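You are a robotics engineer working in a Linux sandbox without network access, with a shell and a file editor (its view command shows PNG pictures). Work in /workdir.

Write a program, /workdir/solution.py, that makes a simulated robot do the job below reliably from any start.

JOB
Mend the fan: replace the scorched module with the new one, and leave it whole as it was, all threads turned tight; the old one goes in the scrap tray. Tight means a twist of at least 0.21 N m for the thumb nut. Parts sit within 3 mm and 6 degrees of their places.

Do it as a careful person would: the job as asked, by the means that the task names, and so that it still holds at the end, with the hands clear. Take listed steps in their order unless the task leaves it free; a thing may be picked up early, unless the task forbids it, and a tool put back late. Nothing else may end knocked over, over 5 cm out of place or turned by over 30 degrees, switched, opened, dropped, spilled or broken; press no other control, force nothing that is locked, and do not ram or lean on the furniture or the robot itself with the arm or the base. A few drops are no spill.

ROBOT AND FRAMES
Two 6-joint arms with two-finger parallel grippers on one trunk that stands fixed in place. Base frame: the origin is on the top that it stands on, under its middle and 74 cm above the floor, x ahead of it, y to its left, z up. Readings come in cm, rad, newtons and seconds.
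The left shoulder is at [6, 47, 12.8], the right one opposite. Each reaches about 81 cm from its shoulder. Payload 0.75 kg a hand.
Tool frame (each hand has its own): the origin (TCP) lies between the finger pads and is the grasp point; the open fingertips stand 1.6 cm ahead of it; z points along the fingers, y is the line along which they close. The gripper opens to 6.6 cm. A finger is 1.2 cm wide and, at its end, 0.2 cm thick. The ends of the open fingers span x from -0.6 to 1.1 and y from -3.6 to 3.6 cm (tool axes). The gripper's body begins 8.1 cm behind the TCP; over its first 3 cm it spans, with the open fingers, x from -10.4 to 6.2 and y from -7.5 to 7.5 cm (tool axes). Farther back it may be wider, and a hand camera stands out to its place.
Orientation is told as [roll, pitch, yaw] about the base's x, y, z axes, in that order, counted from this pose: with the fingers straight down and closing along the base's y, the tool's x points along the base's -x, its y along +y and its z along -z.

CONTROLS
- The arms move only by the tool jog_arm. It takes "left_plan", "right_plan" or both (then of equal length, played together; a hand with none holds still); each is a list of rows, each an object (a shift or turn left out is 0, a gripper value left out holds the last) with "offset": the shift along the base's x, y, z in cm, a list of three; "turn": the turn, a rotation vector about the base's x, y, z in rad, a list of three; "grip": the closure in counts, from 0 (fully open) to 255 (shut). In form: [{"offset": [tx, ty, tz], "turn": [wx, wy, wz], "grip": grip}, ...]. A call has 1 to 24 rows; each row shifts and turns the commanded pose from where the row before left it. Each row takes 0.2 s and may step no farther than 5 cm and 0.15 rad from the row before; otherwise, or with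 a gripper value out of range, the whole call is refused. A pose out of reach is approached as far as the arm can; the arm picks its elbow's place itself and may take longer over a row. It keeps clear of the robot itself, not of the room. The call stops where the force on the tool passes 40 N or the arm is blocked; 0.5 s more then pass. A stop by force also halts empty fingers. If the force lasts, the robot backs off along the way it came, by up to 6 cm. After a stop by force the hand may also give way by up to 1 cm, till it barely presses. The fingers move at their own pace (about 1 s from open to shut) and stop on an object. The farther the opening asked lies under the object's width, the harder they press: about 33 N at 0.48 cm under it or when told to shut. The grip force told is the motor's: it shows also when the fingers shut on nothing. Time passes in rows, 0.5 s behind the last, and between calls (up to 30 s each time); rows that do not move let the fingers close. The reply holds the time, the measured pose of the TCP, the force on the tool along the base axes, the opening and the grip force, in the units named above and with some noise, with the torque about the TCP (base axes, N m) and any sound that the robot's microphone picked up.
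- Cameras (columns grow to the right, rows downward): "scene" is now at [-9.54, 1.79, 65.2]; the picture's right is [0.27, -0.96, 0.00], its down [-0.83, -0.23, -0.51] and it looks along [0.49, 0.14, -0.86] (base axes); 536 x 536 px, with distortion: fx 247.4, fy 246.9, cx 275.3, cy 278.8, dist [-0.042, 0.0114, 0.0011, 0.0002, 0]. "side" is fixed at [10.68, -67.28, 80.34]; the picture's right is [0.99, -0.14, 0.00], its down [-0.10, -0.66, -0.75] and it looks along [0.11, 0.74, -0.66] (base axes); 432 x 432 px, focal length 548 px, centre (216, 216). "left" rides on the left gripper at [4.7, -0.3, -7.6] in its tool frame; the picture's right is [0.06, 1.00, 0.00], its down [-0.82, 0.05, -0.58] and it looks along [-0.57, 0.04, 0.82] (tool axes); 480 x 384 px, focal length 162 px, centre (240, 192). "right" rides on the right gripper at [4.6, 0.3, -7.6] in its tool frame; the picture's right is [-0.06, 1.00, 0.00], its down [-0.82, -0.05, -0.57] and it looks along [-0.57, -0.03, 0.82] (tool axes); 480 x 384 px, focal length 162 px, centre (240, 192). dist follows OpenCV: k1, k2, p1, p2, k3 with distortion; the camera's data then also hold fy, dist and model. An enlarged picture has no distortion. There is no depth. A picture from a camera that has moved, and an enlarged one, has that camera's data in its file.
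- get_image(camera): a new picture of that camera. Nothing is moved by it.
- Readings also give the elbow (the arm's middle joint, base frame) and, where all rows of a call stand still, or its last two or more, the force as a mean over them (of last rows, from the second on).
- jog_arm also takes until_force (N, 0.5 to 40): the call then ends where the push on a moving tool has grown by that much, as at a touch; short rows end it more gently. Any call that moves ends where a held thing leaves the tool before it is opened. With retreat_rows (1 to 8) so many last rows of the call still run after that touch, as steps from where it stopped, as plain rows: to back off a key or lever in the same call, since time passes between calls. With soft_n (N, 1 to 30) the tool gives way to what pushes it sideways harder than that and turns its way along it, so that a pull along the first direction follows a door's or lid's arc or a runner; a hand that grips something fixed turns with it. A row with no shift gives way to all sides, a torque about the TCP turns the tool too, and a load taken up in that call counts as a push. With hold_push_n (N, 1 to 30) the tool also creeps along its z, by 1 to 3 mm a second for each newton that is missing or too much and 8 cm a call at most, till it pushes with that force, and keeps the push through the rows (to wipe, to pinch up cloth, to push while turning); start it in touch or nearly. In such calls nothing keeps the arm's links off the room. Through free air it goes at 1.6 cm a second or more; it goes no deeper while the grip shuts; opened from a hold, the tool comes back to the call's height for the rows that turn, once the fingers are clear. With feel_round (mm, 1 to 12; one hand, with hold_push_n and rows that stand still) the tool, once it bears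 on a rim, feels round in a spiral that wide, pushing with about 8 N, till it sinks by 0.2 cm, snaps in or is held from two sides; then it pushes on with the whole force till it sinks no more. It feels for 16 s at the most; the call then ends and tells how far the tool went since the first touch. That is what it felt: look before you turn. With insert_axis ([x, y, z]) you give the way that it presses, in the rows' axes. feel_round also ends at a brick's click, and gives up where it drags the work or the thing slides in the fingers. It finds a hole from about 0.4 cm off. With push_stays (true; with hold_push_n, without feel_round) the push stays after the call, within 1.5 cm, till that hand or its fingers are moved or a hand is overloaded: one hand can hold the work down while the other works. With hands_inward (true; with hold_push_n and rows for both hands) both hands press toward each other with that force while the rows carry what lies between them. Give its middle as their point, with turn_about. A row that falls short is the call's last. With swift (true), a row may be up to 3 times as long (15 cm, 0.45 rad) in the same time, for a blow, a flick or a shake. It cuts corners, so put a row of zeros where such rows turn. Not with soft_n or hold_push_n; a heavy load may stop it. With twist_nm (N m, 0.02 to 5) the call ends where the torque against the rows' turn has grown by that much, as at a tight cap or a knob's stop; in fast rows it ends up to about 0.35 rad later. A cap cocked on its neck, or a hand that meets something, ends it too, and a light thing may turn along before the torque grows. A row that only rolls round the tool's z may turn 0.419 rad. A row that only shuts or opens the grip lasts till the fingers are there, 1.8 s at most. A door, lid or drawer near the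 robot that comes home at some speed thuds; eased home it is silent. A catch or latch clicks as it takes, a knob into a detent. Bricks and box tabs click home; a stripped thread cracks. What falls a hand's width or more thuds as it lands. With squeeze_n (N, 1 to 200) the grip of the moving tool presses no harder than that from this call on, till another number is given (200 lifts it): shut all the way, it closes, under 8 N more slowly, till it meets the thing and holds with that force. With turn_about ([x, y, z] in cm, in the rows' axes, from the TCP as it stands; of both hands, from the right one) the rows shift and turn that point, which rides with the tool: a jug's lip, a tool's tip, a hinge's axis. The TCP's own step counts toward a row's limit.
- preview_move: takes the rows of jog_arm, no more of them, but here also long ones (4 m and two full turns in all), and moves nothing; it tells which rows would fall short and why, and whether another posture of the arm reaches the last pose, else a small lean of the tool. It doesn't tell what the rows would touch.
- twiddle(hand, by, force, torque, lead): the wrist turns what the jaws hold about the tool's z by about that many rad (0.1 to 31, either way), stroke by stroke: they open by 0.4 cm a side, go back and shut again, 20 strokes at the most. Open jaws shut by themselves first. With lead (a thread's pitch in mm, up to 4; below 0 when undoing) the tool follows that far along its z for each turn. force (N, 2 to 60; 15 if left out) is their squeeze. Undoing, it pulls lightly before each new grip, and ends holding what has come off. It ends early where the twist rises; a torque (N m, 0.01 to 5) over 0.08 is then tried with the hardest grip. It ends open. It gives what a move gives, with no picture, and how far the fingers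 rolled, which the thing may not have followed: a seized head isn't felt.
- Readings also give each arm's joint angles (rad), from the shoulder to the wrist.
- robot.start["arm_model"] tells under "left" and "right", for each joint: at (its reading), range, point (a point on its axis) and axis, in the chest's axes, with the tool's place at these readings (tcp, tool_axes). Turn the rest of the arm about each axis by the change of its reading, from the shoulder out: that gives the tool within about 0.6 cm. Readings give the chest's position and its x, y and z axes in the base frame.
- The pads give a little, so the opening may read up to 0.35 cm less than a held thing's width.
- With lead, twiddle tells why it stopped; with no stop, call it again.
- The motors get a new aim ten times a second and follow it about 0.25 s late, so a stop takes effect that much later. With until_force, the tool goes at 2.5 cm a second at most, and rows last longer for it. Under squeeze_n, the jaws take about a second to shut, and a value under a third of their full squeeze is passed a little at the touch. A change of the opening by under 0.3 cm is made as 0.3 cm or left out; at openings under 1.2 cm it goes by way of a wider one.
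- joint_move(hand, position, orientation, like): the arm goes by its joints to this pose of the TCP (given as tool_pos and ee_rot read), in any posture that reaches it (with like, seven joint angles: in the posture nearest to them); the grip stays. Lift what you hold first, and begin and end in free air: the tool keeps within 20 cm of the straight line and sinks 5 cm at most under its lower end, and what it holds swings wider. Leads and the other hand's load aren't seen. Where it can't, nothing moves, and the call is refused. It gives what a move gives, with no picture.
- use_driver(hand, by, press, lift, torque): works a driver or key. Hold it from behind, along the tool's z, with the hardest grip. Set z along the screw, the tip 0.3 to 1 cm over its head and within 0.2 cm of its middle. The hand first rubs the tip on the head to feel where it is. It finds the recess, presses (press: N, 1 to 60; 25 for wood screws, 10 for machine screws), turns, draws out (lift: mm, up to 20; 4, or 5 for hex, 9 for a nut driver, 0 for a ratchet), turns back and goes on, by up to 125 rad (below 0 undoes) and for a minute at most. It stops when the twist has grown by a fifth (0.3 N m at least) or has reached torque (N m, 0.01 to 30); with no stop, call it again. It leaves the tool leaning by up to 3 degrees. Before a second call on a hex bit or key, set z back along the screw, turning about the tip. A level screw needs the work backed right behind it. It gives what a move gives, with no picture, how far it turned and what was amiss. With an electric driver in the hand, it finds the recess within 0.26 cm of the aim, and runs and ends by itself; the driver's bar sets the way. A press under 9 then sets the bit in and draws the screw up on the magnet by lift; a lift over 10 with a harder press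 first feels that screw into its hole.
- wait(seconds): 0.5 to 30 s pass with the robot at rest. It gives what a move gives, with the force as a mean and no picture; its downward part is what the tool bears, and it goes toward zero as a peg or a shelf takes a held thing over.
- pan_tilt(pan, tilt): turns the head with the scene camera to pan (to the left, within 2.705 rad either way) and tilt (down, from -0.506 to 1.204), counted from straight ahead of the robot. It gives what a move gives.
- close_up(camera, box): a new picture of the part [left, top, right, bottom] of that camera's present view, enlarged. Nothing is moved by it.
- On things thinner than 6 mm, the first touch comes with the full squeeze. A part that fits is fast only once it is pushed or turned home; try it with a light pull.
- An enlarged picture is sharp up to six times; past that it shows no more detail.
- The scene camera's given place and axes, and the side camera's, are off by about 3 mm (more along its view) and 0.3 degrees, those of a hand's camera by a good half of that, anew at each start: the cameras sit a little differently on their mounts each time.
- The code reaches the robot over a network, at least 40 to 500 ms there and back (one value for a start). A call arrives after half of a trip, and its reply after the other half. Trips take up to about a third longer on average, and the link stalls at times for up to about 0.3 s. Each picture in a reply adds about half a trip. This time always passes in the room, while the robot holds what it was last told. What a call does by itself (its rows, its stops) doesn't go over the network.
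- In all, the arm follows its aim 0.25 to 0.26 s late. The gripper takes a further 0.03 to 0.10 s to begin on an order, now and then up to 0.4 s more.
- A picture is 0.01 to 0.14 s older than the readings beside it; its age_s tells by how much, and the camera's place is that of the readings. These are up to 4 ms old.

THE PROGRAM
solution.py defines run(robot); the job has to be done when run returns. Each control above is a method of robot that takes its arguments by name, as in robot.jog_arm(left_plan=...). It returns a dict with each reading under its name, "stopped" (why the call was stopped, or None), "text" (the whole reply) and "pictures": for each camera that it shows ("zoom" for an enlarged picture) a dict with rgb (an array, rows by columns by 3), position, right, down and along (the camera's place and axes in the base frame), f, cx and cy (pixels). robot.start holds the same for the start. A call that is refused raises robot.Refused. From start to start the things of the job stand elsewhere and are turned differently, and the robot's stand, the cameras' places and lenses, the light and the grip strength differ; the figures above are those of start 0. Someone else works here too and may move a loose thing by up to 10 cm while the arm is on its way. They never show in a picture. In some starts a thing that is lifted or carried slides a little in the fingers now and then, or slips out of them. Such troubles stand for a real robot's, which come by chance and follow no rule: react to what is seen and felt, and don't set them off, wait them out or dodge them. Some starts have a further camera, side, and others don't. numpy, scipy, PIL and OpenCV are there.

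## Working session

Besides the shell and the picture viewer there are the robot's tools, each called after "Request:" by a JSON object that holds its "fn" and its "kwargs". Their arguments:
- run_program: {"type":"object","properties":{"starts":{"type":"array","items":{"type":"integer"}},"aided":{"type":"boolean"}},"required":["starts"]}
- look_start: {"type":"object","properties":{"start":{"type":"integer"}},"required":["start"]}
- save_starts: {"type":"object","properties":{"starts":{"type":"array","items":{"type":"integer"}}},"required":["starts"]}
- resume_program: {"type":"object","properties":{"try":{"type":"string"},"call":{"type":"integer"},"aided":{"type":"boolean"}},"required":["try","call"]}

Start 0 reads:
t: 0.0
left_tool_pos: [30.77, 38.74, 33.11]
left_ee_rot: [0.002, 0.012, -0.001]
left_contact_force: [0.2, 0.2, -1.3]
left_wrist_torque: [-0.03, 0.0, -0.06]
left_grip_width: 6.61
left_grasp_force: 0.0
left_joint angles: [0.321, -0.262, 0.0, 1.501, 0.002, 1.915, 0.319]
left_elbow: [4.09, 47.59, 43.3]
right_tool_pos: [29.33, -41.1, 32.51]
right_ee_rot: [-0.003, 0.01, 0.0]
right_contact_force: [-0.3, 0.3, 0.5]
right_wrist_torque: [0.02, -0.04, -0.02]
right_grip_width: 6.61
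right_grasp_force: 0.0
right_joint angles: [0.248, -0.333, 0.0, 1.587, -0.002, 1.901, 0.246]
right_elbow: [1.9, -48.0, 43.11]
chest position: [0.01, -0.0, 12.8]
chest axes: [[1.0, 0.0, 0.0], [0.0, 1.0, 0.0], [0.0, 0.0, 1.0]]
head pan, tilt: [0.271, 1.042]
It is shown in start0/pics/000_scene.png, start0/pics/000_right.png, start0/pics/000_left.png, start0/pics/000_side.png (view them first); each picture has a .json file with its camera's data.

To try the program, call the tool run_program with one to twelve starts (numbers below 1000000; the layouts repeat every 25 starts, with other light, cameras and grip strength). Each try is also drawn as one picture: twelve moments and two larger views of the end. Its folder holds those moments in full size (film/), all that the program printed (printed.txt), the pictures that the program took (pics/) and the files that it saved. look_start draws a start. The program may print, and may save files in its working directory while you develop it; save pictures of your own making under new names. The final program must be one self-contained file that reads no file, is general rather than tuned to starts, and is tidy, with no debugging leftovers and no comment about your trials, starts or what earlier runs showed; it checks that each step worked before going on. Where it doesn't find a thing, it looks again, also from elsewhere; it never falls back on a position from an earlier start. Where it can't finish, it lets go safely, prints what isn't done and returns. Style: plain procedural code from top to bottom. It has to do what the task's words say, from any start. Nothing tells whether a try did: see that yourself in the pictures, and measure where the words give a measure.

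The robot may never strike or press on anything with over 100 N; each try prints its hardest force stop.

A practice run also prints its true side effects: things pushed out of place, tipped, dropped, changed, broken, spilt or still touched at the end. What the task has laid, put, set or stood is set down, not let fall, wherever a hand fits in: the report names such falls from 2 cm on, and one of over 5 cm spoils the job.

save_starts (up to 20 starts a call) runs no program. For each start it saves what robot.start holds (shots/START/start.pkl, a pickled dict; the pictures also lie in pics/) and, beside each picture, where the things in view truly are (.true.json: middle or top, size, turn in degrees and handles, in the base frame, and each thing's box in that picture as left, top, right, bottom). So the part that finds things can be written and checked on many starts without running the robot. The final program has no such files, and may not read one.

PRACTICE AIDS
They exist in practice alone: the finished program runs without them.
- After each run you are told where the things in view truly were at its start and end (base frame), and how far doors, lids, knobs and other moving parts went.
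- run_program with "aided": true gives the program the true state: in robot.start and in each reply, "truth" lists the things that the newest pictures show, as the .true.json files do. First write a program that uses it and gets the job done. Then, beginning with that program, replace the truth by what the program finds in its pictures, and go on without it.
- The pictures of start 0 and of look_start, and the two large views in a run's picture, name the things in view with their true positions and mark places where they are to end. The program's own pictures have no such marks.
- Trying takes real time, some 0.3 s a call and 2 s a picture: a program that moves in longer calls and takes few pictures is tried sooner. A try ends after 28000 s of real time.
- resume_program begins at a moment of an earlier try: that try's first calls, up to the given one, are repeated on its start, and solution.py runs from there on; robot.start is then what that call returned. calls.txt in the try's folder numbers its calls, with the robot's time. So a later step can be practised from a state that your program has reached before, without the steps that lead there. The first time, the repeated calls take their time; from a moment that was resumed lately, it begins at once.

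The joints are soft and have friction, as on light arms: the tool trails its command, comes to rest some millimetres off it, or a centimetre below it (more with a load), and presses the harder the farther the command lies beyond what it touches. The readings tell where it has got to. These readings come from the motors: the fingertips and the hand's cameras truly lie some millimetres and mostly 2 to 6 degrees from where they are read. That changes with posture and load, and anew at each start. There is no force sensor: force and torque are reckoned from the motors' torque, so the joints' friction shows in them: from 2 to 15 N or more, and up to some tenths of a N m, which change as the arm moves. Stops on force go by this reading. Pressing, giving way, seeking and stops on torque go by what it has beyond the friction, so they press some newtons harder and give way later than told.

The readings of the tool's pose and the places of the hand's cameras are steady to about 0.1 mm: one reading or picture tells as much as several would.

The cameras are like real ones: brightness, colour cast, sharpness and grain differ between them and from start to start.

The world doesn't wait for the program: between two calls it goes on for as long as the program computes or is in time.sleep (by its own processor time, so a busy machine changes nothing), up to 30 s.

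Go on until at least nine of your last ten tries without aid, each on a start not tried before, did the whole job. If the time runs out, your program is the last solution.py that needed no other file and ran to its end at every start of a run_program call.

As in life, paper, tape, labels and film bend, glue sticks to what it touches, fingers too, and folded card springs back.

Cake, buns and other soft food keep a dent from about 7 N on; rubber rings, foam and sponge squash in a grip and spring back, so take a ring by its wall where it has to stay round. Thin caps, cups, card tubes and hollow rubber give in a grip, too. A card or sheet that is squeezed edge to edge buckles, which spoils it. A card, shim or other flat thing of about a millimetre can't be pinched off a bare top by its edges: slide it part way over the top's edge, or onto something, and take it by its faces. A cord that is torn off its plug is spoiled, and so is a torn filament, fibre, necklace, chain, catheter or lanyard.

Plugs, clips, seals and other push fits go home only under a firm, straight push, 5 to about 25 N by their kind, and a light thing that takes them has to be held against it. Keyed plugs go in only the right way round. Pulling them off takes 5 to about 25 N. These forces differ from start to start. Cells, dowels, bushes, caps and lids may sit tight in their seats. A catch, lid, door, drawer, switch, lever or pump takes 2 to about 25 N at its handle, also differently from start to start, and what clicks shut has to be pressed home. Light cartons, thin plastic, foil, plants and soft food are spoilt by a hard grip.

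```bash
cd /workdir; ls -laR . | head -50; cat start0/pics/*.json | head -150; nproc; python3 -V
```

```text
.:
total 16
drwxr-xr-x  4 agent agent 4096 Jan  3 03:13 .
drwxr-xr-x 22 root  root  4096 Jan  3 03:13 ..
drwxr-xr-x  2 agent agent 4096 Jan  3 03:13 pics
drwxr-xr-x  3 agent agent 4096 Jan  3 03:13 start0

./pics:
total 8
drwxr-xr-x 2 agent agent 4096 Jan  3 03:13 .
drwxr-xr-x 4 agent agent 4096 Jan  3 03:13 ..

./start0:
total 12
drwxr-xr-x 3 agent agent 4096 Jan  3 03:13 .
drwxr-xr-x 4 agent agent 4096 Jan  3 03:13 ..
drwxr-xr-x 2 agent agent 4096 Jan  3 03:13 pics

./start0/pics:
total 1216
drwxr-xr-x 2 agent agent   4096 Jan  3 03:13 .
drwxr-xr-x 3 agent agent   4096 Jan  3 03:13 ..
-rw-r--r-- 1 agent agent    194 Jan  1  1970 000_left.json
-rw-r--r-- 1 agent agent 256312 Jan  1  1970 000_left.png
-rw-r--r-- 1 agent agent    196 Jan  1  1970 000_right.json
-rw-r--r-- 1 agent agent 278562 Jan  1  1970 000_right.png
-rw-r--r-- 1 agent agent    268 Jan  1  1970 000_scene.json
-rw-r--r-- 1 agent agent 393991 Jan  1  1970 000_scene.png
-rw-r--r-- 1 agent agent    196 Jan  1  1970 000_side.json
-rw-r--r-- 1 agent agent 279897 Jan  1  1970 000_side.png
{"position": [26.28, 38.43, 40.86], "right": [-0.0564, 0.9984, 0.0026], "down": [0.8224, 0.045, 0.5672], "along": [0.5661, 0.0341, -0.8237], "f": 162.2, "cx": 240.0, "cy": 192.0, "age_s": 0.025}{"position": [24.89, -40.86, 40.12], "right": [0.061, 0.9981, -0.0045], "down": [0.8214, -0.0477, 0.5682], "along": [0.5669, -0.0382, -0.8228], "f": 162.2, "cx": 240.0, "cy": 192.0, "age_s": 0.04}{"position": [-9.54, 1.79, 65.2], "right": [0.2674, -0.9636, 0.0], "down": [-0.8317, -0.2308, -0.505], "along": [0.4866, 0.135, -0.8631], "f": 247.4, "cx": 275.3, "cy": 278.8, "fy": 246.9, "dist": [-0.042, 0.0114, 0.0011, 0.0002, 0], "model":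 "radial", "age_s": 0.048}{"position": [10.68, -67.28, 80.34], "right": [0.9895, -0.1442, 0.0], "down": [-0.0955, -0.6552, -0.7494], "along": [0.1081, 0.7415, -0.6622], "f": 548.1, "cx": 216.0, "cy": 216.0, "age_s": 0.113}2
Python 3.13.15
```

View /workdir/start0/pics/000_scene.png

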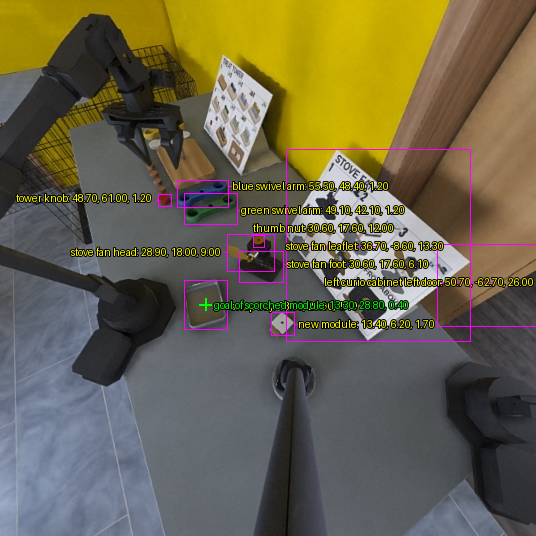

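View /workdir/start0/pics/000_side.png

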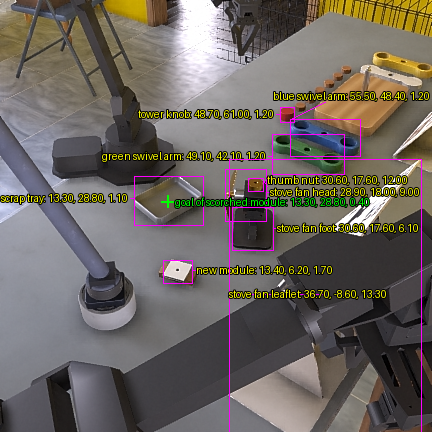

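View /workdir/start0/pics/000_left.png

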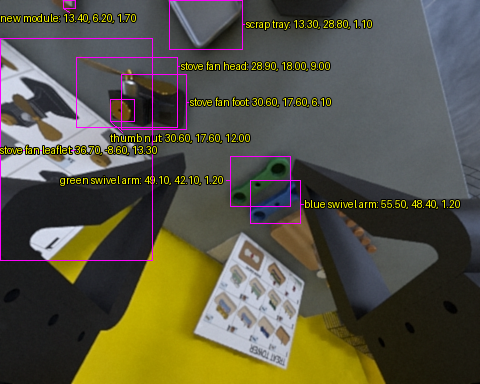

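View /workdir/start0/pics/000_right.png

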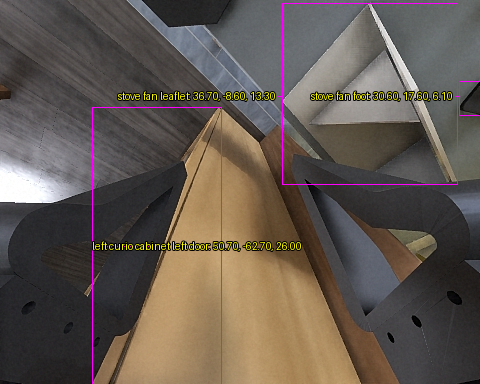

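Request:
{"fn": "save_starts", "kwargs": {"starts": [0,1,2,3,4,5,6,7,8,9,10,11,12]}}

```text
shots/0: start.pkl, pics/000_scene.true.json, pics/000_right.true.json, pics/000_left.true.json, pics/000_side.true.json
shots/1: start.pkl, pics/000_scene.true.json, pics/000_right.true.json, pics/000_left.true.json, pics/000_side.true.json
shots/2: start.pkl, pics/000_scene.true.json, pics/000_right.true.json, pics/000_left.true.json, pics/000_side.true.json
shots/3: start.pkl, pics/000_scene.true.json, pics/000_right.true.json, pics/000_left.true.json, pics/000_side.true.json
shots/4: start.pkl, pics/000_scene.true.json, pics/000_right.true.json, pics/000_left.true.json, pics/000_side.true.json
shots/5: start.pkl, pics/000_scene.true.json, pics/000_right.true.json, pics/000_left.true.json, pics/000_side.true.json
shots/6: start.pkl, pics/000_scene.true.json, pics/000_right.true.json, pics/000_left.true.json, pics/000_side.true.json
shots/7: start.pkl, pics/000_scene.true.json, pics/000_right.true.json, pics/000_left.true.json, pics/000_side.true.json
shots/8: start.pkl, pics/000_scene.true.json, pics/000_right.true.json, pics/000_left.true.json, pics/000_side.true.json
shots/9: start.pkl, pics/000_scene.true.json, pics/000_right.true.json, pics/000_left.true.json, pics/000_side.true.json
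shots/10: start.pkl, pics/000_scene.true.json, pics/000_right.true.json, pics/000_left.true.json, pics/000_side.true.json
shots/11: start.pkl, pics/000_scene.true.json, pics/000_right.true.json, pics/000_left.true.json, pics/000_side.true.json
shots/12: start.pkl, pics/000_scene.true.json, pics/000_right.true.json, pics/000_left.true.json, pics/000_side.true.json
```

Request:
{"fn": "save_starts", "kwargs": {"starts": [13,14,15,16,17,18,19,20,21,22,23,24]}}

```text
shots/13: start.pkl, pics/000_scene.true.json, pics/000_right.true.json, pics/000_left.true.json, pics/000_side.true.json
shots/14: start.pkl, pics/000_scene.true.json, pics/000_right.true.json, pics/000_left.true.json, pics/000_side.true.json
shots/15: start.pkl, pics/000_scene.true.json, pics/000_right.true.json, pics/000_left.true.json, pics/000_side.true.json
shots/16: start.pkl, pics/000_scene.true.json, pics/000_right.true.json, pics/000_left.true.json, pics/000_side.true.json
shots/17: start.pkl, pics/000_scene.true.json, pics/000_right.true.json, pics/000_left.true.json, pics/000_side.true.json
shots/18: start.pkl, pics/000_scene.true.json, pics/000_right.true.json, pics/000_left.true.json, pics/000_side.true.json
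shots/19: start.pkl, pics/000_scene.true.json, pics/000_right.true.json, pics/000_left.true.json, pics/000_side.true.json
shots/20: start.pkl, pics/000_scene.true.json, pics/000_right.true.json, pics/000_left.true.json, pics/000_side.true.json
shots/21: start.pkl, pics/000_scene.true.json, pics/000_right.true.json, pics/000_left.true.json, pics/000_side.true.json
shots/22: start.pkl, pics/000_scene.true.json, pics/000_right.true.json, pics/000_left.true.json, pics/000_side.true.json
shots/23: start.pkl, pics/000_scene.true.json, pics/000_right.true.json, pics/000_left.true.json, pics/000_side.true.json
shots/24: start.pkl, pics/000_scene.true.json, pics/000_right.true.json, pics/000_left.true.json, pics/000_side.true.json
```

```bash
cd /workdir; ls shots/0 shots/0/pics; cat shots/0/pics/000_scene.true.json; echo; python3 -c "
import pickle
s=pickle.load(open('shots/0/start.pkl','rb'))
for k,v in s.items():
    if k=='pictures':
        for c,p in v.items(): print(c,{a:(b.shape if hasattr(b,'shape') else b) for a,b in p.items()})
    else: print(k,':',v)
"
```

```text
shots/0:
pics
start.pkl

shots/0/pics:
000_left.json
000_left.png
000_left.true.json
000_right.json
000_right.png
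000_right.true.json
000_scene.json
000_scene.png
000_scene.true.json
000_side.json
000_side.png
000_side.true.json
{"time_s": 0.0, "things": [{"name": "stove fan foot", "centre": [30.6, 17.6, 6.1], "size": [12.4, 8.4, 12.2], "yaw": -104.0, "tilt": 0, "foot_top_z": [0.0, 12.2], "box": [239, 251, 283, 282]}, {"name": "new module", "centre": [13.4, 6.2, 1.7], "size": [4.4, 4.4, 0.6], "yaw": -118.0, "tilt": 0, "foot_top_z": [1.4, 2.0], "box": [271, 312, 294, 335]}, {"name": "stove fan head", "centre": [28.9, 18.0, 9.0], "size": [15.2, 7.9, 4.5], "yaw": -104.0, "tilt": 0, "foot_top_z": [6.8, 11.3], "box": [227, 234, 274, 271]}, {"name": "thumb nut", "centre": [30.6, 17.6, 12.0], "size": [3.0, 3.0, 1.6], "yaw": -104.0, "tilt": 0, "foot_top_z": [11.2, 12.8], "box": [253, 235, 264, 247]}, {"name": "scrap", "top": [13.3, 28.8, 0.4], "size": [12.4, 9.4], "yaw": -146.0}, {"name": "left curio cabinet left door", "centre": [50.7, -62.7, 26.0], "handles": [[60.0, -76.6, 31.0]], "moves": "turns", "axis": [0.0, 0.0, -1.0], "pivot": [36.8, -50.2, -74.0], "now": 0.0, "shut_open": [0.0, 100.0], "box": [437, 244, 558, 326]}, {"name": "green swivel arm", "centre": [49.1, 42.1, 1.2], "size": [19.5, 5.8, 2.4], "yaw": -45.0, "tilt": 0, "foot_top_z": [0.0, 2.4], "box": [184, 193, 237, 224]}, {"name": "scrap tray", "centre": [13.3, 28.8, 1.1], "size": [13.0, 10.0, 2.2], "yaw": -146.0, "tilt": 0, "foot_top_z": [0.0, 2.2], "box": [184, 280, 227, 329]}, {"name": "stove fan leaflet", "centre": [36.7, -8.6, 13.3], "size": [42.0, 19.3, 26.5], "yaw": -134.0, "tilt": 0, "foot_top_z": [0.0, 26.5], "box": [286, 149, 470, 341]}, {"name": "blue swivel arm", "centre": [55.5, 48.4, 1.2], "size": [19.5, 5.8, 2.4], "yaw": -45.0, "tilt": 0, "foot_top_z": [0.0, 2.4], "box": [177, 180, 228, 207]}, {"name": "tower knob",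 "centre": [48.7, 61.0, 1.2], "size": [3.9, 3.9, 2.4], "yaw": -135.0, "tilt": 0, "foot_top_z": [0.0, 2.4], "box": [158, 194, 171, 206]}]}
stopped : None
text : t: 0.0
left_tool_pos: [30.77, 38.74, 33.11]
left_ee_rot: [0.002, 0.012, -0.001]
left_contact_force: [0.2, 0.2, -1.3]
left_wrist_torque: [-0.03, 0.0, -0.06]
left_grip_width: 6.61
left_grasp_force: 0.0
left_joint angles: [0.321, -0.262, 0.0, 1.501, 0.002, 1.915, 0.319]
left_elbow: [4.09, 47.59, 43.3]
right_tool_pos: [29.33, -41.1, 32.51]
right_ee_rot: [-0.003, 0.01, 0.0]
right_contact_force: [-0.3, 0.3, 0.5]
right_wrist_torque: [0.02, -0.04, -0.02]
right_grip_width: 6.61
right_grasp_force: 0.0
right_joint angles: [0.248, -0.333, 0.0, 1.587, -0.002, 1.901, 0.246]
right_elbow: [1.9, -48.0, 43.11]
chest position: [0.01, -0.0, 12.8]
chest axes: [[1.0, 0.0, 0.0], [0.0, 1.0, 0.0], [0.0, 0.0, 1.0]]
head pan, tilt: [0.271, 1.042]
t : 0.0
left_tool_pos : [30.77, 38.74, 33.11]
left_ee_rot : [0.002, 0.012, -0.001]
left_contact_force : [0.2, 0.2, -1.3]
left_wrist_torque : [-0.03, 0.0, -0.06]
left_grip_width : 6.61
left_grasp_force : 0.0
left_joint angles : [0.321, -0.262, 0.0, 1.501, 0.002, 1.915, 0.319]
left_elbow : [4.09, 47.59, 43.3]
right_tool_pos : [29.33, -41.1, 32.51]
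right_ee_rot : [-0.003, 0.01, 0.0]
right_contact_force : [-0.3, 0.3, 0.5]
right_wrist_torque : [0.02, -0.04, -0.02]
right_grip_width : 6.61
right_grasp_force : 0.0
right_joint angles : [0.248, -0.333, 0.0, 1.587, -0.002, 1.901, 0.246]
right_elbow : [1.9, -48.0, 43.11]
chest position : [0.01, -0.0, 12.8]
chest axes : [[1.0, 0.0, 0.0], [0.0, 1.0, 0.0], [0.0, 0.0, 1.0]]
head pan, tilt : [0.271, 1.042]
scene {'position': (3,), 'right': (3,), 'down': (3,), 'along': (3,), 'f': 247.4, 'cx': 275.3, 'cy': 278.8, 'fy': 246.9, 'dist': (5,), 'model': 'radial', 'age_s': 0.048, 'rgb': (536, 536, 3)}
right {'position': (3,), 'right': (3,), 'down': (3,), 'along': (3,), 'f': 162.2, 'cx': 240.0, 'cy': 192.0, 'age_s': 0.04, 'rgb': (384, 480, 3)}
left {'position': (3,), 'right': (3,), 'down': (3,), 'along': (3,), 'f': 162.2, 'cx': 240.0, 'cy': 192.0, 'age_s': 0.025, 'rgb': (384, 480, 3)}
side {'position': (3,), 'right': (3,), 'down': (3,), 'along': (3,), 'f': 548.1, 'cx': 216.0, 'cy': 216.0, 'age_s': 0.113, 'rgb': (432, 432, 3)}
arm_model : {'left': {'at': [0.32097, -0.2618, 0.00017, 1.50081, 0.00175, 1.91532, 0.31905], 'range': [[-3.05433, 3.05433], [-1.81514, 1.22173], [0.0, 0.0], [0.03491, 3.10669], [-3.05433, 3.05433], [-1.8326, 2.19911], [-3.05433, 3.05433]], 'point': [[6.0, 47.0, -4.8], [6.0, 47.0, 0.0], [6.0, 47.0, 0.0], [4.09, 47.63, 30.52], [22.04, 41.67, 37.04], [31.01, 38.69, 40.29], [30.88, 38.71, 29.82]], 'axis': [[0.0, 0.0, -1.0], [0.3155, 0.9489, 0.0], [0.0, 0.0, 0.0], [0.3155, 0.9489, 0.0], [-0.8972, 0.2983, -0.3257], [0.316, 0.9488, -0.0016], [0.0126, -0.0025, 0.9999]], 'slides': [False, False, False, False, False, False, False], 'tcp': [30.77, 38.74, 20.32], 'tool_axes': [[-0.9999, 0.0016, 0.0118], [0.0016, 1.0, 0.0025], [-0.0118, 0.0025, -0.9999]]}, 'right': {'at': [0.24749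, -0.33406, 0.0, 1.58703, -0.00087, 1.90049, 0.24592], 'range': [[-3.05433, 3.05433], [-1.81514, 1.22173], [0.0, 0.0], [0.03491, 3.10669], [-3.05433, 3.05433], [-1.8326, 2.19911], [-3.05433, 3.05433]], 'point': [[6.0, -47.0, -4.8], [6.0, -47.0, 0.0], [6.0, -47.0, 0.0], [1.92, -48.03, 30.3], [20.34, -43.38, 36.55], [29.55, -41.05, 39.67], [29.43, -41.09, 29.2]], 'axis': [[0.0, 0.0, 1.0], [-0.245, 0.9695, 0.0], [0.0, 0.0, 0.0], [-0.245, 0.9695, 0.0], [0.921, 0.2328, 0.3124], [-0.2447, 0.9696, -0.0009], [-0.0113, -0.0038, -0.9999]], 'slides': [False, False, False, False, False, False, False], 'tcp': [29.33, -41.12, 19.7], 'tool_axes': [[-0.9999, -0.0006, 0.0106], [-0.0006, 1.0, -0.0038], [-0.0106, -0.0038, -0.9999]]}}
```

```bash
cd /workdir; cat > summ.py <<'E'
import pickle,json,glob,numpy as np
for i in range(25):
    s=pickle.load(open(f'shots/{i}/start.pkl','rb'))
    th={}
    for f in glob.glob(f'shots/{i}/pics/*.true.json'):
        for t in json.load(open(f))['things']: th[t['name']]=t
    print('==',i,list(s['pictures']),s['left_tool_pos'],s['right_tool_pos'],s['head pan, tilt'],s['pictures']['scene']['position'],s['pictures']['scene']['rgb'].shape,s['pictures']['scene']['f'], s['arm_model']['left']['point'][0],s['arm_model']['right']['point'][0])
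    for n in ['stove fan foot','stove fan head','thumb nut','new module','scorched module','scrap tray','stove fan leaflet']:
        if n in th: t=th[n]; print('   ',n,t['centre'],t['size'],t['yaw'],t['tilt'],t['foot_top_z'])
    print('    others:',[ (n,t.get('centre',t.get('top'))) for n,t in th.items() if n not in ['stove fan foot','stove fan head','thumb nut','new module','scorched module','scrap tray','stove fan leaflet','scrap']])
E
python3 summ.py
```

```text
== 0 ['scene', 'right', 'left', 'side'] [30.77, 38.74, 33.11] [29.33, -41.1, 32.51] [0.271, 1.042] [-9.54  1.79 65.2 ] (536, 536, 3) 247.4 [6.0, 47.0, -4.8] [6.0, -47.0, -4.8]
    stove fan foot [30.6, 17.6, 6.1] [12.4, 8.4, 12.2] -104.0 0 [0.0, 12.2]
    stove fan head [28.9, 18.0, 9.0] [15.2, 7.9, 4.5] -104.0 0 [6.8, 11.3]
    thumb nut [30.6, 17.6, 12.0] [3.0, 3.0, 1.6] -104.0 0 [11.2, 12.8]
    new module [13.4, 6.2, 1.7] [4.4, 4.4, 0.6] -118.0 0 [1.4, 2.0]
    scrap tray [13.3, 28.8, 1.1] [13.0, 10.0, 2.2] -146.0 0 [0.0, 2.2]
    stove fan leaflet [36.7, -8.6, 13.3] [42.0, 19.3, 26.5] -134.0 0 [0.0, 26.5]
    others: [('left curio cabinet left door', [50.7, -62.7, 26.0]), ('green swivel arm', [49.1, 42.1, 1.2]), ('blue swivel arm', [55.5, 48.4, 1.2]), ('tower knob', [48.7, 61.0, 1.2])]
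== 1 ['scene', 'right', 'left', 'side'] [28.54, 30.64, 32.49] [29.32, -41.12, 32.45] [0.763, 1.026] [-11.08   4.69  65.3 ] (536, 536, 3) 268.6 [6.0, 47.0, -4.8] [6.0, -47.0, -4.8]
    stove fan foot [16.2, 19.7, 6.1] [12.4, 8.4, 12.2] -87.0 0 [0.0, 12.2]
    stove fan head [14.5, 19.6, 9.0] [15.2, 7.9, 4.5] -87.0 0 [6.8, 11.3]
    thumb nut [16.2, 19.7, 12.0] [3.0, 3.0, 1.6] -87.0 0 [11.2, 12.8]
    new module [7.0, 5.5, 1.7] [4.4, 4.4, 0.6] -121.0 0 [1.4, 2.0]
    scorched module [16.2, 19.7, 6.5] [4.4, 4.4, 0.6] -87.0 0 [6.2, 6.8]
    scrap tray [26.2, 32.9, 1.1] [13.0, 10.0, 2.2] -125.0 0 [0.0, 2.2]
    stove fan leaflet [38.5, 0.3, 13.3] [42.0, 19.3, 26.5] -136.0 0 [0.0, 26.5]
    others: [('left curio cabinet left door', [50.7, -62.7, 26.0]), ('green swivel arm', [49.1, 42.1, 1.2])]
== 2 ['scene', 'right', 'left', 'side'] [33.08, 47.42, 28.83] [29.34, -41.12, 32.45] [0.342, 1.196] [-10.7    1.89  64.24] (536, 536, 3) 248.4 [6.0, 47.0, -4.8] [6.0, -47.0, -4.8]
    stove fan foot [22.1, 18.0, 6.1] [12.4, 8.4, 12.2] 157.0 0 [0.0, 12.2]
    stove fan head [22.8, 19.6, 9.0] [15.2, 7.9, 4.5] 157.0 0 [6.8, 11.3]
    thumb nut [22.1, 18.0, 12.0] [3.0, 3.0, 1.6] 157.0 0 [11.2, 12.8]
    new module [10.0, 7.8, 1.7] [4.4, 4.4, 0.6] -150.0 0 [1.4, 2.0]
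    scrap tray [28.2, 35.2, 1.1] [13.0, 10.0, 2.2] -108.0 0 [0.0, 2.2]
    others: [('left curio cabinet left door', [50.7, -62.7, 26.0]), ('green swivel arm', [49.1, 42.1, 1.2]), ('tower knob', [48.7, 61.0, 1.2]), ('blue swivel arm', [55.5, 48.4, 1.2]), ('dog biscuit', [53.7, 65.1, 0.8])]
== 3 ['scene', 'right', 'left', 'side'] [28.66, 43.34, 32.73] [29.3, -41.07, 32.47] [0.707, 1.164] [-11.55   3.8   64.42] (536, 536, 3) 292.8 [6.0, 47.0, -4.8] [6.0, -47.0, -4.8]
    stove fan foot [10.1, 20.5, 6.1] [12.4, 8.4, 12.2] -145.0 0 [0.0, 12.2]
    stove fan head [9.1, 21.9, 9.0] [15.2, 7.9, 4.5] -145.0 0 [6.8, 11.3]
    thumb nut [10.1, 20.5, 12.0] [3.0, 3.0, 1.6] -145.0 0 [11.2, 12.8]
    new module [5.9, 7.3, 1.7] [4.4, 4.4, 0.6] -119.0 0 [1.4, 2.0]
    scrap tray [23.2, 34.3, 1.1] [13.0, 10.0, 2.2] -117.0 0 [0.0, 2.2]
    others: [('left curio cabinet left door', [50.7, -62.7, 26.0]), ('green swivel arm', [49.1, 42.1, 1.2]), ('tower knob', [48.7, 61.0, 1.2]), ('blue swivel arm', [55.5, 48.4, 1.2])]
== 4 ['scene', 'right', 'left', 'side'] [26.33, 11.93, 29.59] [31.75, -15.34, 25.57] [0.243, 0.934] [-8.85  1.77 65.95] (536, 536, 3) 264.2 [6.0, 47.0, -4.8] [6.0, -47.0, -4.8]
    stove fan foot [32.8, 0.0, 6.1] [12.4, 8.4, 12.2] -140.0 0 [0.0, 12.2]
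    stove fan head [31.7, 1.3, 9.0] [15.2, 7.9, 4.5] -140.0 0 [6.8, 11.3]
    thumb nut [32.8, 0.0, 12.0] [3.0, 3.0, 1.6] -140.0 0 [11.2, 12.8]
    new module [32.2, -13.6, 1.7] [4.4, 4.4, 0.6] -92.0 0 [1.4, 2.0]
    scorched module [32.8, 0.0, 6.5] [4.4, 4.4, 0.6] -140.0 0 [6.2, 6.8]
    scrap tray [28.5, 23.5, 1.1] [13.0, 10.0, 2.2] -83.0 0 [0.0, 2.2]
    stove fan leaflet [60.5, 13.9, 13.3] [42.0, 19.3, 26.5] -92.0 0 [0.0, 26.5]
    others: [('module rest', [32.2, -13.6, 0.7]), ('green swivel arm', [35.0, 44.5, 1.2])]
== 5 ['scene', 'right', 'left', 'side'] [33.31, 48.32, 25.69] [29.32, -41.05, 32.48] [0.482, 1.096] [-10.36   2.96  64.76] (536, 536, 3) 300.2 [6.0, 47.0, -4.8] [6.0, -47.0, -4.8]
    stove fan foot [18.0, 7.6, 6.1] [12.4, 8.4, 12.2] -136.0 0 [0.0, 12.2]
    stove fan head [16.8, 8.9, 9.0] [15.2, 7.9, 4.5] -136.0 0 [6.8, 11.3]
    thumb nut [18.0, 7.6, 12.0] [3.0, 3.0, 1.6] -136.0 0 [11.2, 12.8]
    new module [5.6, 8.8, 1.7] [4.4, 4.4, 0.6] -150.0 0 [1.4, 2.0]
    scorched module [18.0, 7.6, 6.5] [4.4, 4.4, 0.6] -136.0 0 [6.2, 6.8]
    scrap tray [11.7, 27.8, 1.1] [13.0, 10.0, 2.2] -163.0 0 [0.0, 2.2]
    others: [('tower knob', [41.6, 54.0, 1.2]), ('green swivel arm', [42.1, 35.0, 1.2]), ('blue swivel arm', [48.4, 41.4, 1.2]), ('dog biscuit', [46.6, 58.1, 0.8]), ('left curio cabinet left door', [43.6, -69.8, 26.0]), ('treat tower board', [64.0, 56.2, 6.4])]
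== 6 ['scene', 'right', 'left', 'side'] [36.77, 38.42, 30.62] [29.32, -41.07, 32.48] [0.559, 1.178] [-11.12   3.05  64.34] (536, 536, 3) 263.4 [6.0, 47.0, -4.8] [6.0, -47.0, -4.8]
    stove fan foot [28.4, 11.3, 6.1] [12.4, 8.4, 12.2] -118.0 0 [0.0, 12.2]
    stove fan head [26.9, 12.1, 9.0] [15.2, 7.9, 4.5] -118.0 0 [6.8, 11.3]
    thumb nut [28.4, 11.3, 12.0] [3.0, 3.0, 1.6] -118.0 0 [11.2, 12.8]
    new module [14.3, 11.0, 1.7] [4.4, 4.4, 0.6] -147.0 0 [1.4, 2.0]
    scorched module [28.4, 11.3, 6.5] [4.4, 4.4, 0.6] -118.0 0 [6.2, 6.8]
    scrap tray [29.9, 35.4, 1.1] [13.0, 10.0, 2.2] -106.0 0 [0.0, 2.2]
    stove fan leaflet [42.8, -0.8, 13.3] [42.0, 19.3, 26.5] -136.0 0 [0.0, 26.5]
    others: [('left curio cabinet left door', [50.7, -62.7, 26.0]), ('green swivel arm', [49.1, 42.1, 1.2]), ('blue swivel arm', [55.5, 48.4, 1.2]), ('tower knob', [48.7, 61.0, 1.2]), ('dog biscuit', [53.7, 65.1, 0.8])]
== 7 ['scene', 'right', 'left', 'side'] [31.49, 35.45, 25.64] [29.33, -41.16, 32.46] [0.251, 1.199] [-10.58   1.39  64.22] (536, 536, 3) 287.5 [6.0, 47.0, -4.8] [6.0, -47.0, -4.8]
    stove fan foot [22.8, 7.6, 6.1] [12.4, 8.4, 12.2] -165.0 0 [0.0, 12.2]
    stove fan head [22.4, 9.3, 9.0] [15.2, 7.9, 4.5] -165.0 0 [6.8, 11.3]
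    thumb nut [22.8, 7.6, 12.0] [3.0, 3.0, 1.6] -165.0 0 [11.2, 12.8]
    new module [9.3, 12.3, 1.7] [4.4, 4.4, 0.6] -145.0 0 [1.4, 2.0]
    scrap tray [26.3, 35.7, 1.1] [13.0, 10.0, 2.2] -137.0 0 [0.0, 2.2]
    stove fan leaflet [38.4, -4.9, 13.3] [42.0, 19.3, 26.5] -134.0 0 [0.0, 26.5]
    others: [('green swivel arm', [49.1, 42.1, 1.2]), ('left curio cabinet left door', [50.7, -62.7, 26.0]), ('blue swivel arm', [55.5, 48.4, 1.2]), ('model car', [55.5, -52.7, 9.0]), ('tower knob', [48.7, 61.0, 1.2]), ('module rest', [9.3, 12.3, 0.7]), ('dog biscuit', [53.7, 65.1, 0.8])]
== 8 ['scene', 'right', 'left', 'side'] [37.36, 43.1, 31.28] [29.31, -41.16, 32.45] [0.269, 1.117] [-10.03   1.65  64.7 ] (536, 536, 3) 227.0 [6.0, 47.0, -4.8] [6.0, -47.0, -4.8]
    stove fan foot [22.6, 15.4, 6.1] [12.4, 8.4, 12.2] -132.0 0 [0.0, 12.2]
    stove fan head [21.3, 16.6, 9.0] [15.2, 7.9, 4.5] -132.0 0 [6.8, 11.3]
    thumb nut [22.6, 15.4, 12.0] [3.0, 3.0, 1.6] -132.0 0 [11.2, 12.8]
    new module [5.6, 10.9, 1.7] [4.4, 4.4, 0.6] -144.0 0 [1.4, 2.0]
    scrap tray [36.4, 27.6, 1.1] [13.0, 10.0, 2.2] -174.0 0 [0.0, 2.2]
    stove fan leaflet [24.1, -9.0, 13.3] [42.0, 19.3, 26.5] -136.0 0 [0.0, 26.5]
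    others: [('left curio cabinet left door', [50.7, -62.7, 26.0]), ('green swivel arm', [49.1, 42.1, 1.2]), ('blue swivel arm', [55.5, 48.4, 1.2]), ('tower knob', [48.7, 61.0, 1.2]), ('dog biscuit', [53.7, 65.1, 0.8])]
== 9 ['scene', 'right', 'left', 'side'] [35.95, 45.51, 25.65] [29.35, -41.17, 32.46] [0.496, 1.0] [-9.86  3.31 65.48] (536, 536, 3) 276.3 [6.0, 47.0, -4.8] [6.0, -47.0, -4.8]
    stove fan foot [25.6, 9.6, 6.1] [12.4, 8.4, 12.2] -148.0 0 [0.0, 12.2]
    stove fan head [24.7, 11.1, 9.0] [15.2, 7.9, 4.5] -148.0 0 [6.8, 11.3]
    thumb nut [25.6, 9.6, 12.0] [3.0, 3.0, 1.6] -148.0 0 [11.2, 12.8]
    new module [7.6, 11.1, 1.7] [4.4, 4.4, 0.6] -158.0 0 [1.4, 2.0]
    scrap tray [20.3, 28.9, 1.1] [13.0, 10.0, 2.2] -118.0 0 [0.0, 2.2]
    stove fan leaflet [36.3, -7.8, 13.3] [42.0, 19.3, 26.5] -133.0 0 [0.0, 26.5]
    others: [('green swivel arm', [49.1, 42.1, 1.2]), ('left curio cabinet left door', [50.7, -62.7, 26.0]), ('blue swivel arm', [55.5, 48.4, 1.2]), ('tower knob', [48.7, 61.0, 1.2]), ('dog biscuit', [53.7, 65.1, 0.8])]
== 10 ['scene', 'right', 'left', 'side'] [31.74, 35.07, 25.7] [29.3, -41.09, 32.46] [0.349, 1.152] [-10.41   2.04  64.49] (536, 536, 3) 282.6 [6.0, 47.0, -4.8] [6.0, -47.0, -4.8]
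    stove fan foot [23.8, 13.4, 6.1] [12.4, 8.4, 12.2] -144.0 0 [0.0, 12.2]
    stove fan head [22.8, 14.8, 9.0] [15.2, 7.9, 4.5] -144.0 0 [6.8, 11.3]
    thumb nut [23.8, 13.4, 12.0] [3.0, 3.0, 1.6] -144.0 0 [11.2, 12.8]
    new module [1.1, 11.6, 1.7] [4.4, 4.4, 0.6] -144.0 0 [1.4, 2.0]
    scorched module [23.8, 13.4, 6.5] [4.4, 4.4, 0.6] -144.0 0 [6.2, 6.8]
    scrap tray [10.9, 23.4, 1.1] [13.0, 10.0, 2.2] 71.0 0 [0.0, 2.2]
    stove fan leaflet [38.3, -0.2, 13.3] [42.0, 19.3, 26.5] -128.0 0 [0.0, 26.5]
    others: [('green swivel arm', [49.1, 42.1, 1.2]), ('left curio cabinet left door', [50.7, -62.7, 26.0]), ('blue swivel arm', [55.5, 48.4, 1.2]), ('tower knob', [48.7, 61.0, 1.2]), ('dog biscuit', [53.7, 65.1, 0.8])]
== 11 ['scene', 'right', 'left', 'side'] [26.47, 32.48, 34.78] [29.34, -41.14, 32.46] [0.714, 1.028] [-10.87   4.45  65.28] (536, 536, 3) 296.4 [6.0, 47.0, -4.8] [6.0, -47.0, -4.8]
    stove fan foot [10.9, 28.7, 6.1] [12.4, 8.4, 12.2] 174.0 0 [0.0, 12.2]
    stove fan head [11.1, 30.4, 9.0] [15.2, 7.9, 4.5] 174.0 0 [6.8, 11.3]
    thumb nut [10.9, 28.7, 12.0] [3.0, 3.0, 1.6] 174.0 0 [11.2, 12.8]
    new module [1.2, 17.2, 1.7] [4.4, 4.4, 0.6] -155.0 0 [1.4, 2.0]
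    scorched module [10.9, 28.7, 6.5] [4.4, 4.4, 0.6] 174.0 0 [6.2, 6.8]
    scrap tray [29.6, 17.4, 1.1] [13.0, 10.0, 2.2] 169.0 0 [0.0, 2.2]
    others: [('left curio cabinet left door', [50.7, -62.7, 26.0]), ('green swivel arm', [49.1, 42.1, 1.2])]
== 12 ['scene', 'right', 'left', 'side'] [26.62, 32.33, 35.37] [29.29, -41.07, 32.52] [0.63, 1.145] [-11.15   3.53  64.54] (536, 536, 3) 263.2 [6.0, 47.0, -4.8] [6.0, -47.0, -4.8]
    stove fan foot [27.7, 14.7, 6.1] [12.4, 8.4, 12.2] -88.0 0 [0.0, 12.2]
    stove fan head [26.0, 14.7, 9.0] [15.2, 7.9, 4.5] -88.0 0 [6.8, 11.3]
    thumb nut [27.7, 14.7, 12.0] [3.0, 3.0, 1.6] -88.0 0 [11.2, 12.8]
    new module [10.2, 6.2, 1.7] [4.4, 4.4, 0.6] -131.0 0 [1.4, 2.0]
    scrap tray [12.1, 28.2, 1.1] [13.0, 10.0, 2.2] -165.0 0 [0.0, 2.2]
    stove fan leaflet [39.4, -1.4, 13.3] [42.0, 19.3, 26.5] -134.0 0 [0.0, 26.5]
    others: [('left curio cabinet left door', [50.7, -62.7, 26.0]), ('green swivel arm', [49.1, 42.1, 1.2])]
== 13 ['scene', 'right', 'left', 'side'] [36.79, 47.46, 28.5] [29.31, -41.05, 32.48] [0.374, 0.953] [-9.25  2.65 65.81] (536, 536, 3) 234.9 [6.0, 47.0, -4.8] [6.0, -47.0, -4.8]
    stove fan foot [28.3, 15.4, 6.1] [12.4, 8.4, 12.2] -117.0 0 [0.0, 12.2]
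    stove fan head [26.7, 16.2, 9.0] [15.2, 7.9, 4.5] -117.0 0 [6.8, 11.3]
    thumb nut [28.3, 15.4, 12.0] [3.0, 3.0, 1.6] -117.0 0 [11.2, 12.8]
    new module [11.2, 7.4, 1.7] [4.4, 4.4, 0.6] -117.0 0 [1.4, 2.0]
    scorched module [28.3, 15.4, 6.5] [4.4, 4.4, 0.6] -117.0 0 [6.2, 6.8]
    scrap tray [15.4, 27.3, 1.1] [13.0, 10.0, 2.2] 92.0 0 [0.0, 2.2]
    stove fan leaflet [33.3, -10.0, 13.3] [42.0, 19.3, 26.5] -134.0 0 [0.0, 26.5]
    others: [('green swivel arm', [49.1, 42.1, 1.2]), ('left curio cabinet left door', [50.7, -62.7, 26.0]), ('tower knob', [48.7, 61.0, 1.2]), ('blue swivel arm', [55.5, 48.4, 1.2]), ('dog biscuit', [53.7, 65.1, 0.8]), ('model car', [55.5, -52.7, 9.0])]
== 14 ['scene', 'right', 'left', 'side'] [28.35, 34.06, 30.13] [29.32, -41.13, 32.48] [0.37, 1.045] [-9.77  2.41 65.18] (536, 536, 3) 281.4 [6.0, 47.0, -4.8] [6.0, -47.0, -4.8]
    stove fan foot [19.8, 16.3, 6.1] [12.4, 8.4, 12.2] -107.0 0 [0.0, 12.2]
    stove fan head [18.1, 16.8, 9.0] [15.2, 7.9, 4.5] -107.0 0 [6.8, 11.3]
    thumb nut [19.8, 16.3, 12.0] [3.0, 3.0, 1.6] -107.0 0 [11.2, 12.8]
    new module [7.2, 6.9, 1.7] [4.4, 4.4, 0.6] -125.0 0 [1.4, 2.0]
    scrap tray [25.1, 35.0, 1.1] [13.0, 10.0, 2.2] -158.0 0 [0.0, 2.2]
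    stove fan leaflet [29.6, -5.9, 13.3] [42.0, 19.3, 26.5] -146.0 0 [0.0, 26.5]
    others: [('left curio cabinet left door', [50.7, -62.7, 26.0]), ('green swivel arm', [49.1, 42.1, 1.2]), ('blue swivel arm', [55.5, 48.4, 1.2]), ('tower knob', [48.7, 61.0, 1.2])]
== 15 ['scene', 'right', 'left', 'side'] [28.44, 30.78, 33.47] [29.32, -41.13, 32.49] [0.234, 1.098] [-9.84  1.47 64.83] (536, 536, 3) 274.8 [6.0, 47.0, -4.8] [6.0, -47.0, -4.8]
    stove fan foot [23.4, 9.4, 6.1] [12.4, 8.4, 12.2] 174.0 0 [0.0, 12.2]
    stove fan head [23.6, 11.2, 9.0] [15.2, 7.9, 4.5] 174.0 0 [6.8, 11.3]
    thumb nut [23.4, 9.4, 12.0] [3.0, 3.0, 1.6] 174.0 0 [11.2, 12.8]
    new module [8.9, 4.3, 1.7] [4.4, 4.4, 0.6] -168.0 0 [1.4, 2.0]
    scorched module [23.4, 9.4, 6.5] [4.4, 4.4, 0.6] 174.0 0 [6.2, 6.8]
    scrap tray [23.1, 33.1, 1.1] [13.0, 10.0, 2.2] -132.0 0 [0.0, 2.2]
    stove fan leaflet [33.2, -9.4, 13.3] [42.0, 19.3, 26.5] -139.0 0 [0.0, 26.5]
    others: [('left curio cabinet left door', [50.7, -62.7, 26.0]), ('green swivel arm', [49.1, 42.1, 1.2])]
== 16 ['scene', 'right', 'left', 'side'] [24.41, 38.08, 33.87] [29.33, -41.16, 32.47] [0.628, 1.07] [-10.73   3.83  65.01] (536, 536, 3) 284.7 [6.0, 47.0, -4.8] [6.0, -47.0, -4.8]
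    stove fan foot [11.0, 24.0, 6.1] [12.4, 8.4, 12.2] -165.0 0 [0.0, 12.2]
    stove fan head [10.5, 25.7, 9.0] [15.2, 7.9, 4.5] -165.0 0 [6.8, 11.3]
    thumb nut [11.0, 24.0, 12.0] [3.0, 3.0, 1.6] -165.0 0 [11.2, 12.8]
    new module [0.0, 13.7, 1.7] [4.4, 4.4, 0.6] -135.0 0 [1.4, 2.0]
    scrap tray [33.7, 25.9, 1.1] [13.0, 10.0, 2.2] -161.0 0 [0.0, 2.2]
    stove fan leaflet [21.2, -6.9, 13.3] [42.0, 19.3, 26.5] -137.0 0 [0.0, 26.5]
    others: [('left curio cabinet left door', [50.7, -62.7, 26.0]), ('green swivel arm', [49.1, 42.1, 1.2])]
== 17 ['scene', 'right', 'left', 'side'] [30.95, 47.25, 35.55] [29.34, -41.16, 32.5] [0.518, 1.002] [-9.96  3.45 65.47] (536, 536, 3) 263.7 [6.0, 47.0, -4.8] [6.0, -47.0, -4.8]
    stove fan foot [23.1, 8.9, 6.1] [12.4, 8.4, 12.2] -136.0 0 [0.0, 12.2]
    stove fan head [21.8, 10.2, 9.0] [15.2, 7.9, 4.5] -136.0 0 [6.8, 11.3]
    thumb nut [23.1, 8.9, 12.0] [3.0, 3.0, 1.6] -136.0 0 [11.2, 12.8]
    new module [6.0, 12.2, 1.7] [4.4, 4.4, 0.6] -157.0 0 [1.4, 2.0]
    scrap tray [25.3, 36.8, 1.1] [13.0, 10.0, 2.2] -111.0 0 [0.0, 2.2]
    stove fan leaflet [29.9, -10.6, 13.3] [42.0, 19.3, 26.5] -133.0 0 [0.0, 26.5]
    others: [('left curio cabinet left door', [50.7, -62.7, 26.0]), ('green swivel arm', [49.1, 42.1, 1.2]), ('tower knob', [48.7, 61.0, 1.2]), ('blue swivel arm', [55.5, 48.4, 1.2])]
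== 18 ['scene', 'right', 'left', 'side'] [36.46, 44.38, 32.15] [29.36, -41.14, 32.48] [0.534, 0.929] [-9.63  3.77 66.  ] (536, 536, 3) 225.3 [6.0, 47.0, -4.8] [6.0, -47.0, -4.8]
    stove fan foot [25.1, 9.1, 6.1] [12.4, 8.4, 12.2] -132.0 0 [0.0, 12.2]
    stove fan head [23.8, 10.3, 9.0] [15.2, 7.9, 4.5] -132.0 0 [6.8, 11.3]
    thumb nut [25.1, 9.1, 12.0] [3.0, 3.0, 1.6] -132.0 0 [11.2, 12.8]
    new module [9.9, 9.2, 1.7] [4.4, 4.4, 0.6] -130.0 0 [1.4, 2.0]
    scrap tray [18.4, 23.9, 1.1] [13.0, 10.0, 2.2] 130.0 0 [0.0, 2.2]
    stove fan leaflet [38.2, -6.1, 13.3] [42.0, 19.3, 26.5] -134.0 0 [0.0, 26.5]
    others: [('left curio cabinet left door', [50.7, -62.7, 26.0]), ('green swivel arm', [49.1, 42.1, 1.2]), ('blue swivel arm', [55.5, 48.4, 1.2]), ('tower knob', [48.7, 61.0, 1.2]), ('dog biscuit', [53.7, 65.1, 0.8])]
== 19 ['scene', 'right', 'left', 'side'] [31.89, 40.05, 33.09] [29.33, -41.16, 32.5] [0.386, 0.981] [-9.43  2.67 65.62] (536, 536, 3) 277.8 [6.0, 47.0, -4.8] [6.0, -47.0, -4.8]
    stove fan foot [22.5, 3.8, 6.1] [12.4, 8.4, 12.2] -157.0 0 [0.0, 12.2]
    stove fan head [21.8, 5.4, 9.0] [15.2, 7.9, 4.5] -157.0 0 [6.8, 11.3]
    thumb nut [22.5, 3.8, 12.0] [3.0, 3.0, 1.6] -157.0 0 [11.2, 12.8]
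    new module [9.8, 7.3, 1.7] [4.4, 4.4, 0.6] -132.0 0 [1.4, 2.0]
    scrap tray [13.0, 30.3, 1.1] [13.0, 10.0, 2.2] -157.0 0 [0.0, 2.2]
    others: [('left curio cabinet left door', [50.7, -62.7, 26.0]), ('green swivel arm', [49.1, 42.1, 1.2]), ('blue swivel arm', [55.5, 48.4, 1.2]), ('tower knob', [48.7, 61.0, 1.2])]
== 20 ['scene', 'right', 'left', 'side'] [31.38, 44.67, 25.7] [29.36, -41.12, 32.49] [0.405, 1.066] [-10.     2.58  65.02] (536, 536, 3) 226.9 [6.0, 47.0, -4.8] [6.0, -47.0, -4.8]
    stove fan foot [23.3, 12.7, 6.1] [12.4, 8.4, 12.2] -107.0 0 [0.0, 12.2]
    stove fan head [21.7, 13.2, 9.0] [15.2, 7.9, 4.5] -107.0 0 [6.8, 11.3]
    thumb nut [23.3, 12.7, 12.0] [3.0, 3.0, 1.6] -107.0 0 [11.2, 12.8]
    new module [4.8, 7.8, 1.7] [4.4, 4.4, 0.6] -138.0 0 [1.4, 2.0]
    scorched module [23.3, 12.7, 6.5] [4.4, 4.4, 0.6] -107.0 0 [6.2, 6.8]
    scrap tray [20.7, 32.3, 1.1] [13.0, 10.0, 2.2] -158.0 0 [0.0, 2.2]
    stove fan leaflet [27.9, -8.9, 13.3] [42.0, 19.3, 26.5] -135.0 0 [0.0, 26.5]
    others: [('green swivel arm', [49.1, 42.1, 1.2]), ('left curio cabinet left door', [50.7, -62.7, 26.0]), ('tower knob', [48.7, 61.0, 1.2]), ('blue swivel arm', [55.5, 48.4, 1.2]), ('dog biscuit', [53.7, 65.1, 0.8])]
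== 21 ['scene', 'right', 'left', 'side'] [33.81, 37.99, 30.27] [29.34, -41.04, 32.5] [0.298, 1.201] [-10.66   1.64  64.22] (536, 536, 3) 248.0 [6.0, 47.0, -4.8] [6.0, -47.0, -4.8]
    stove fan foot [24.6, 9.7, 6.1] [12.4, 8.4, 12.2] -132.0 0 [0.0, 12.2]
    stove fan head [23.3, 10.9, 9.0] [15.2, 7.9, 4.5] -132.0 0 [6.8, 11.3]
    thumb nut [24.6, 9.7, 12.0] [3.0, 3.0, 1.6] -132.0 0 [11.2, 12.8]
    new module [8.1, 9.4, 1.7] [4.4, 4.4, 0.6] -148.0 0 [1.4, 2.0]
    scorched module [24.6, 9.7, 6.5] [4.4, 4.4, 0.6] -132.0 0 [6.2, 6.8]
    scrap tray [18.2, 29.5, 1.1] [13.0, 10.0, 2.2] 44.0 0 [0.0, 2.2]
    stove fan leaflet [37.9, -6.8, 13.3] [42.0, 19.3, 26.5] -135.0 0 [0.0, 26.5]
    others: [('left curio cabinet left door', [50.7, -62.7, 26.0]), ('green swivel arm', [49.1, 42.1, 1.2]), ('blue swivel arm', [55.5, 48.4, 1.2]), ('tower knob', [48.7, 61.0, 1.2]), ('dog biscuit', [53.7, 65.1, 0.8])]
== 22 ['scene', 'right', 'left', 'side'] [28.81, 30.32, 32.61] [29.34, -41.15, 32.44] [0.576, 1.176] [-11.16   3.14  64.36] (536, 536, 3) 277.6 [6.0, 47.0, -4.8] [6.0, -47.0, -4.8]
    stove fan foot [13.5, 16.0, 6.1] [12.4, 8.4, 12.2] -137.0 0 [0.0, 12.2]
    stove fan head [12.3, 17.3, 9.0] [15.2, 7.9, 4.5] -137.0 0 [6.8, 11.3]
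    thumb nut [13.5, 16.0, 12.0] [3.0, 3.0, 1.6] -137.0 0 [11.2, 12.8]
    new module [14.9, 0.4, 1.7] [4.4, 4.4, 0.6] -109.0 0 [1.4, 2.0]
    scrap tray [24.4, 39.4, 1.1] [13.0, 10.0, 2.2] -122.0 0 [0.0, 2.2]
    stove fan leaflet [28.7, -14.8, 13.3] [42.0, 19.3, 26.5] -135.0 0 [0.0, 26.5]
    others: [('left curio cabinet left door', [50.7, -62.7, 26.0]), ('model car', [55.5, -52.7, 9.0]), ('green swivel arm', [49.1, 42.1, 1.2]), ('blue swivel arm', [55.5, 48.4, 1.2])]
== 23 ['scene', 'right', 'left', 'side'] [37.11, 39.31, 30.61] [29.36, -41.12, 32.5] [0.302, 1.201] [-10.66   1.66  64.21] (536, 536, 3) 224.4 [6.0, 47.0, -4.8] [6.0, -47.0, -4.8]
    stove fan foot [15.6, 20.1, 6.1] [12.4, 8.4, 12.2] -154.0 0 [0.0, 12.2]
    stove fan head [14.8, 21.7, 9.0] [15.2, 7.9, 4.5] -154.0 0 [6.8, 11.3]
    thumb nut [15.6, 20.1, 12.0] [3.0, 3.0, 1.6] -154.0 0 [11.2, 12.8]
    new module [11.1, 8.3, 1.7] [4.4, 4.4, 0.6] -111.0 0 [1.4, 2.0]
    scrap tray [30.0, 36.8, 1.1] [13.0, 10.0, 2.2] -144.0 0 [0.0, 2.2]
    stove fan leaflet [24.6, -5.5, 13.3] [42.0, 19.3, 26.5] -143.0 0 [0.0, 26.5]
    others: [('left curio cabinet left door', [50.7, -62.7, 26.0]), ('green swivel arm', [49.1, 42.1, 1.2]), ('blue swivel arm', [55.5, 48.4, 1.2]), ('tower knob', [48.7, 61.0, 1.2]), ('dog biscuit', [53.7, 65.1, 0.8])]
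== 24 ['scene', 'right', 'left', 'side'] [32.76, 25.89, 25.59] [34.59, -6.63, 25.42] [0.393, 1.025] [-9.71  2.6  65.31] (536, 536, 3) 289.3 [6.0, 47.0, -4.8] [6.0, -47.0, -4.8]
    stove fan foot [22.2, 2.1, 6.1] [12.4, 8.4, 12.2] -163.0 0 [0.0, 12.2]
    stove fan head [21.7, 3.8, 9.0] [15.2, 7.9, 4.5] -163.0 0 [6.8, 11.3]
    thumb nut [22.2, 2.1, 12.0] [3.0, 3.0, 1.6] -163.0 0 [11.2, 12.8]
    new module [10.0, 7.0, 1.7] [4.4, 4.4, 0.6] -138.0 0 [1.4, 2.0]
    scorched module [22.2, 2.1, 6.5] [4.4, 4.4, 0.6] -163.0 0 [6.2, 6.8]
    scrap tray [27.7, 25.9, 1.1] [13.0, 10.0, 2.2] -151.0 0 [0.0, 2.2]
    stove fan leaflet [38.3, -7.2, 13.3] [42.0, 19.3, 26.5] -135.0 0 [0.0, 26.5]
    others: [('green swivel arm', [49.1, 42.1, 1.2]), ('module rest', [10.0, 7.0, 0.7]), ('blue swivel arm', [55.5, 48.5, 1.2])]
```

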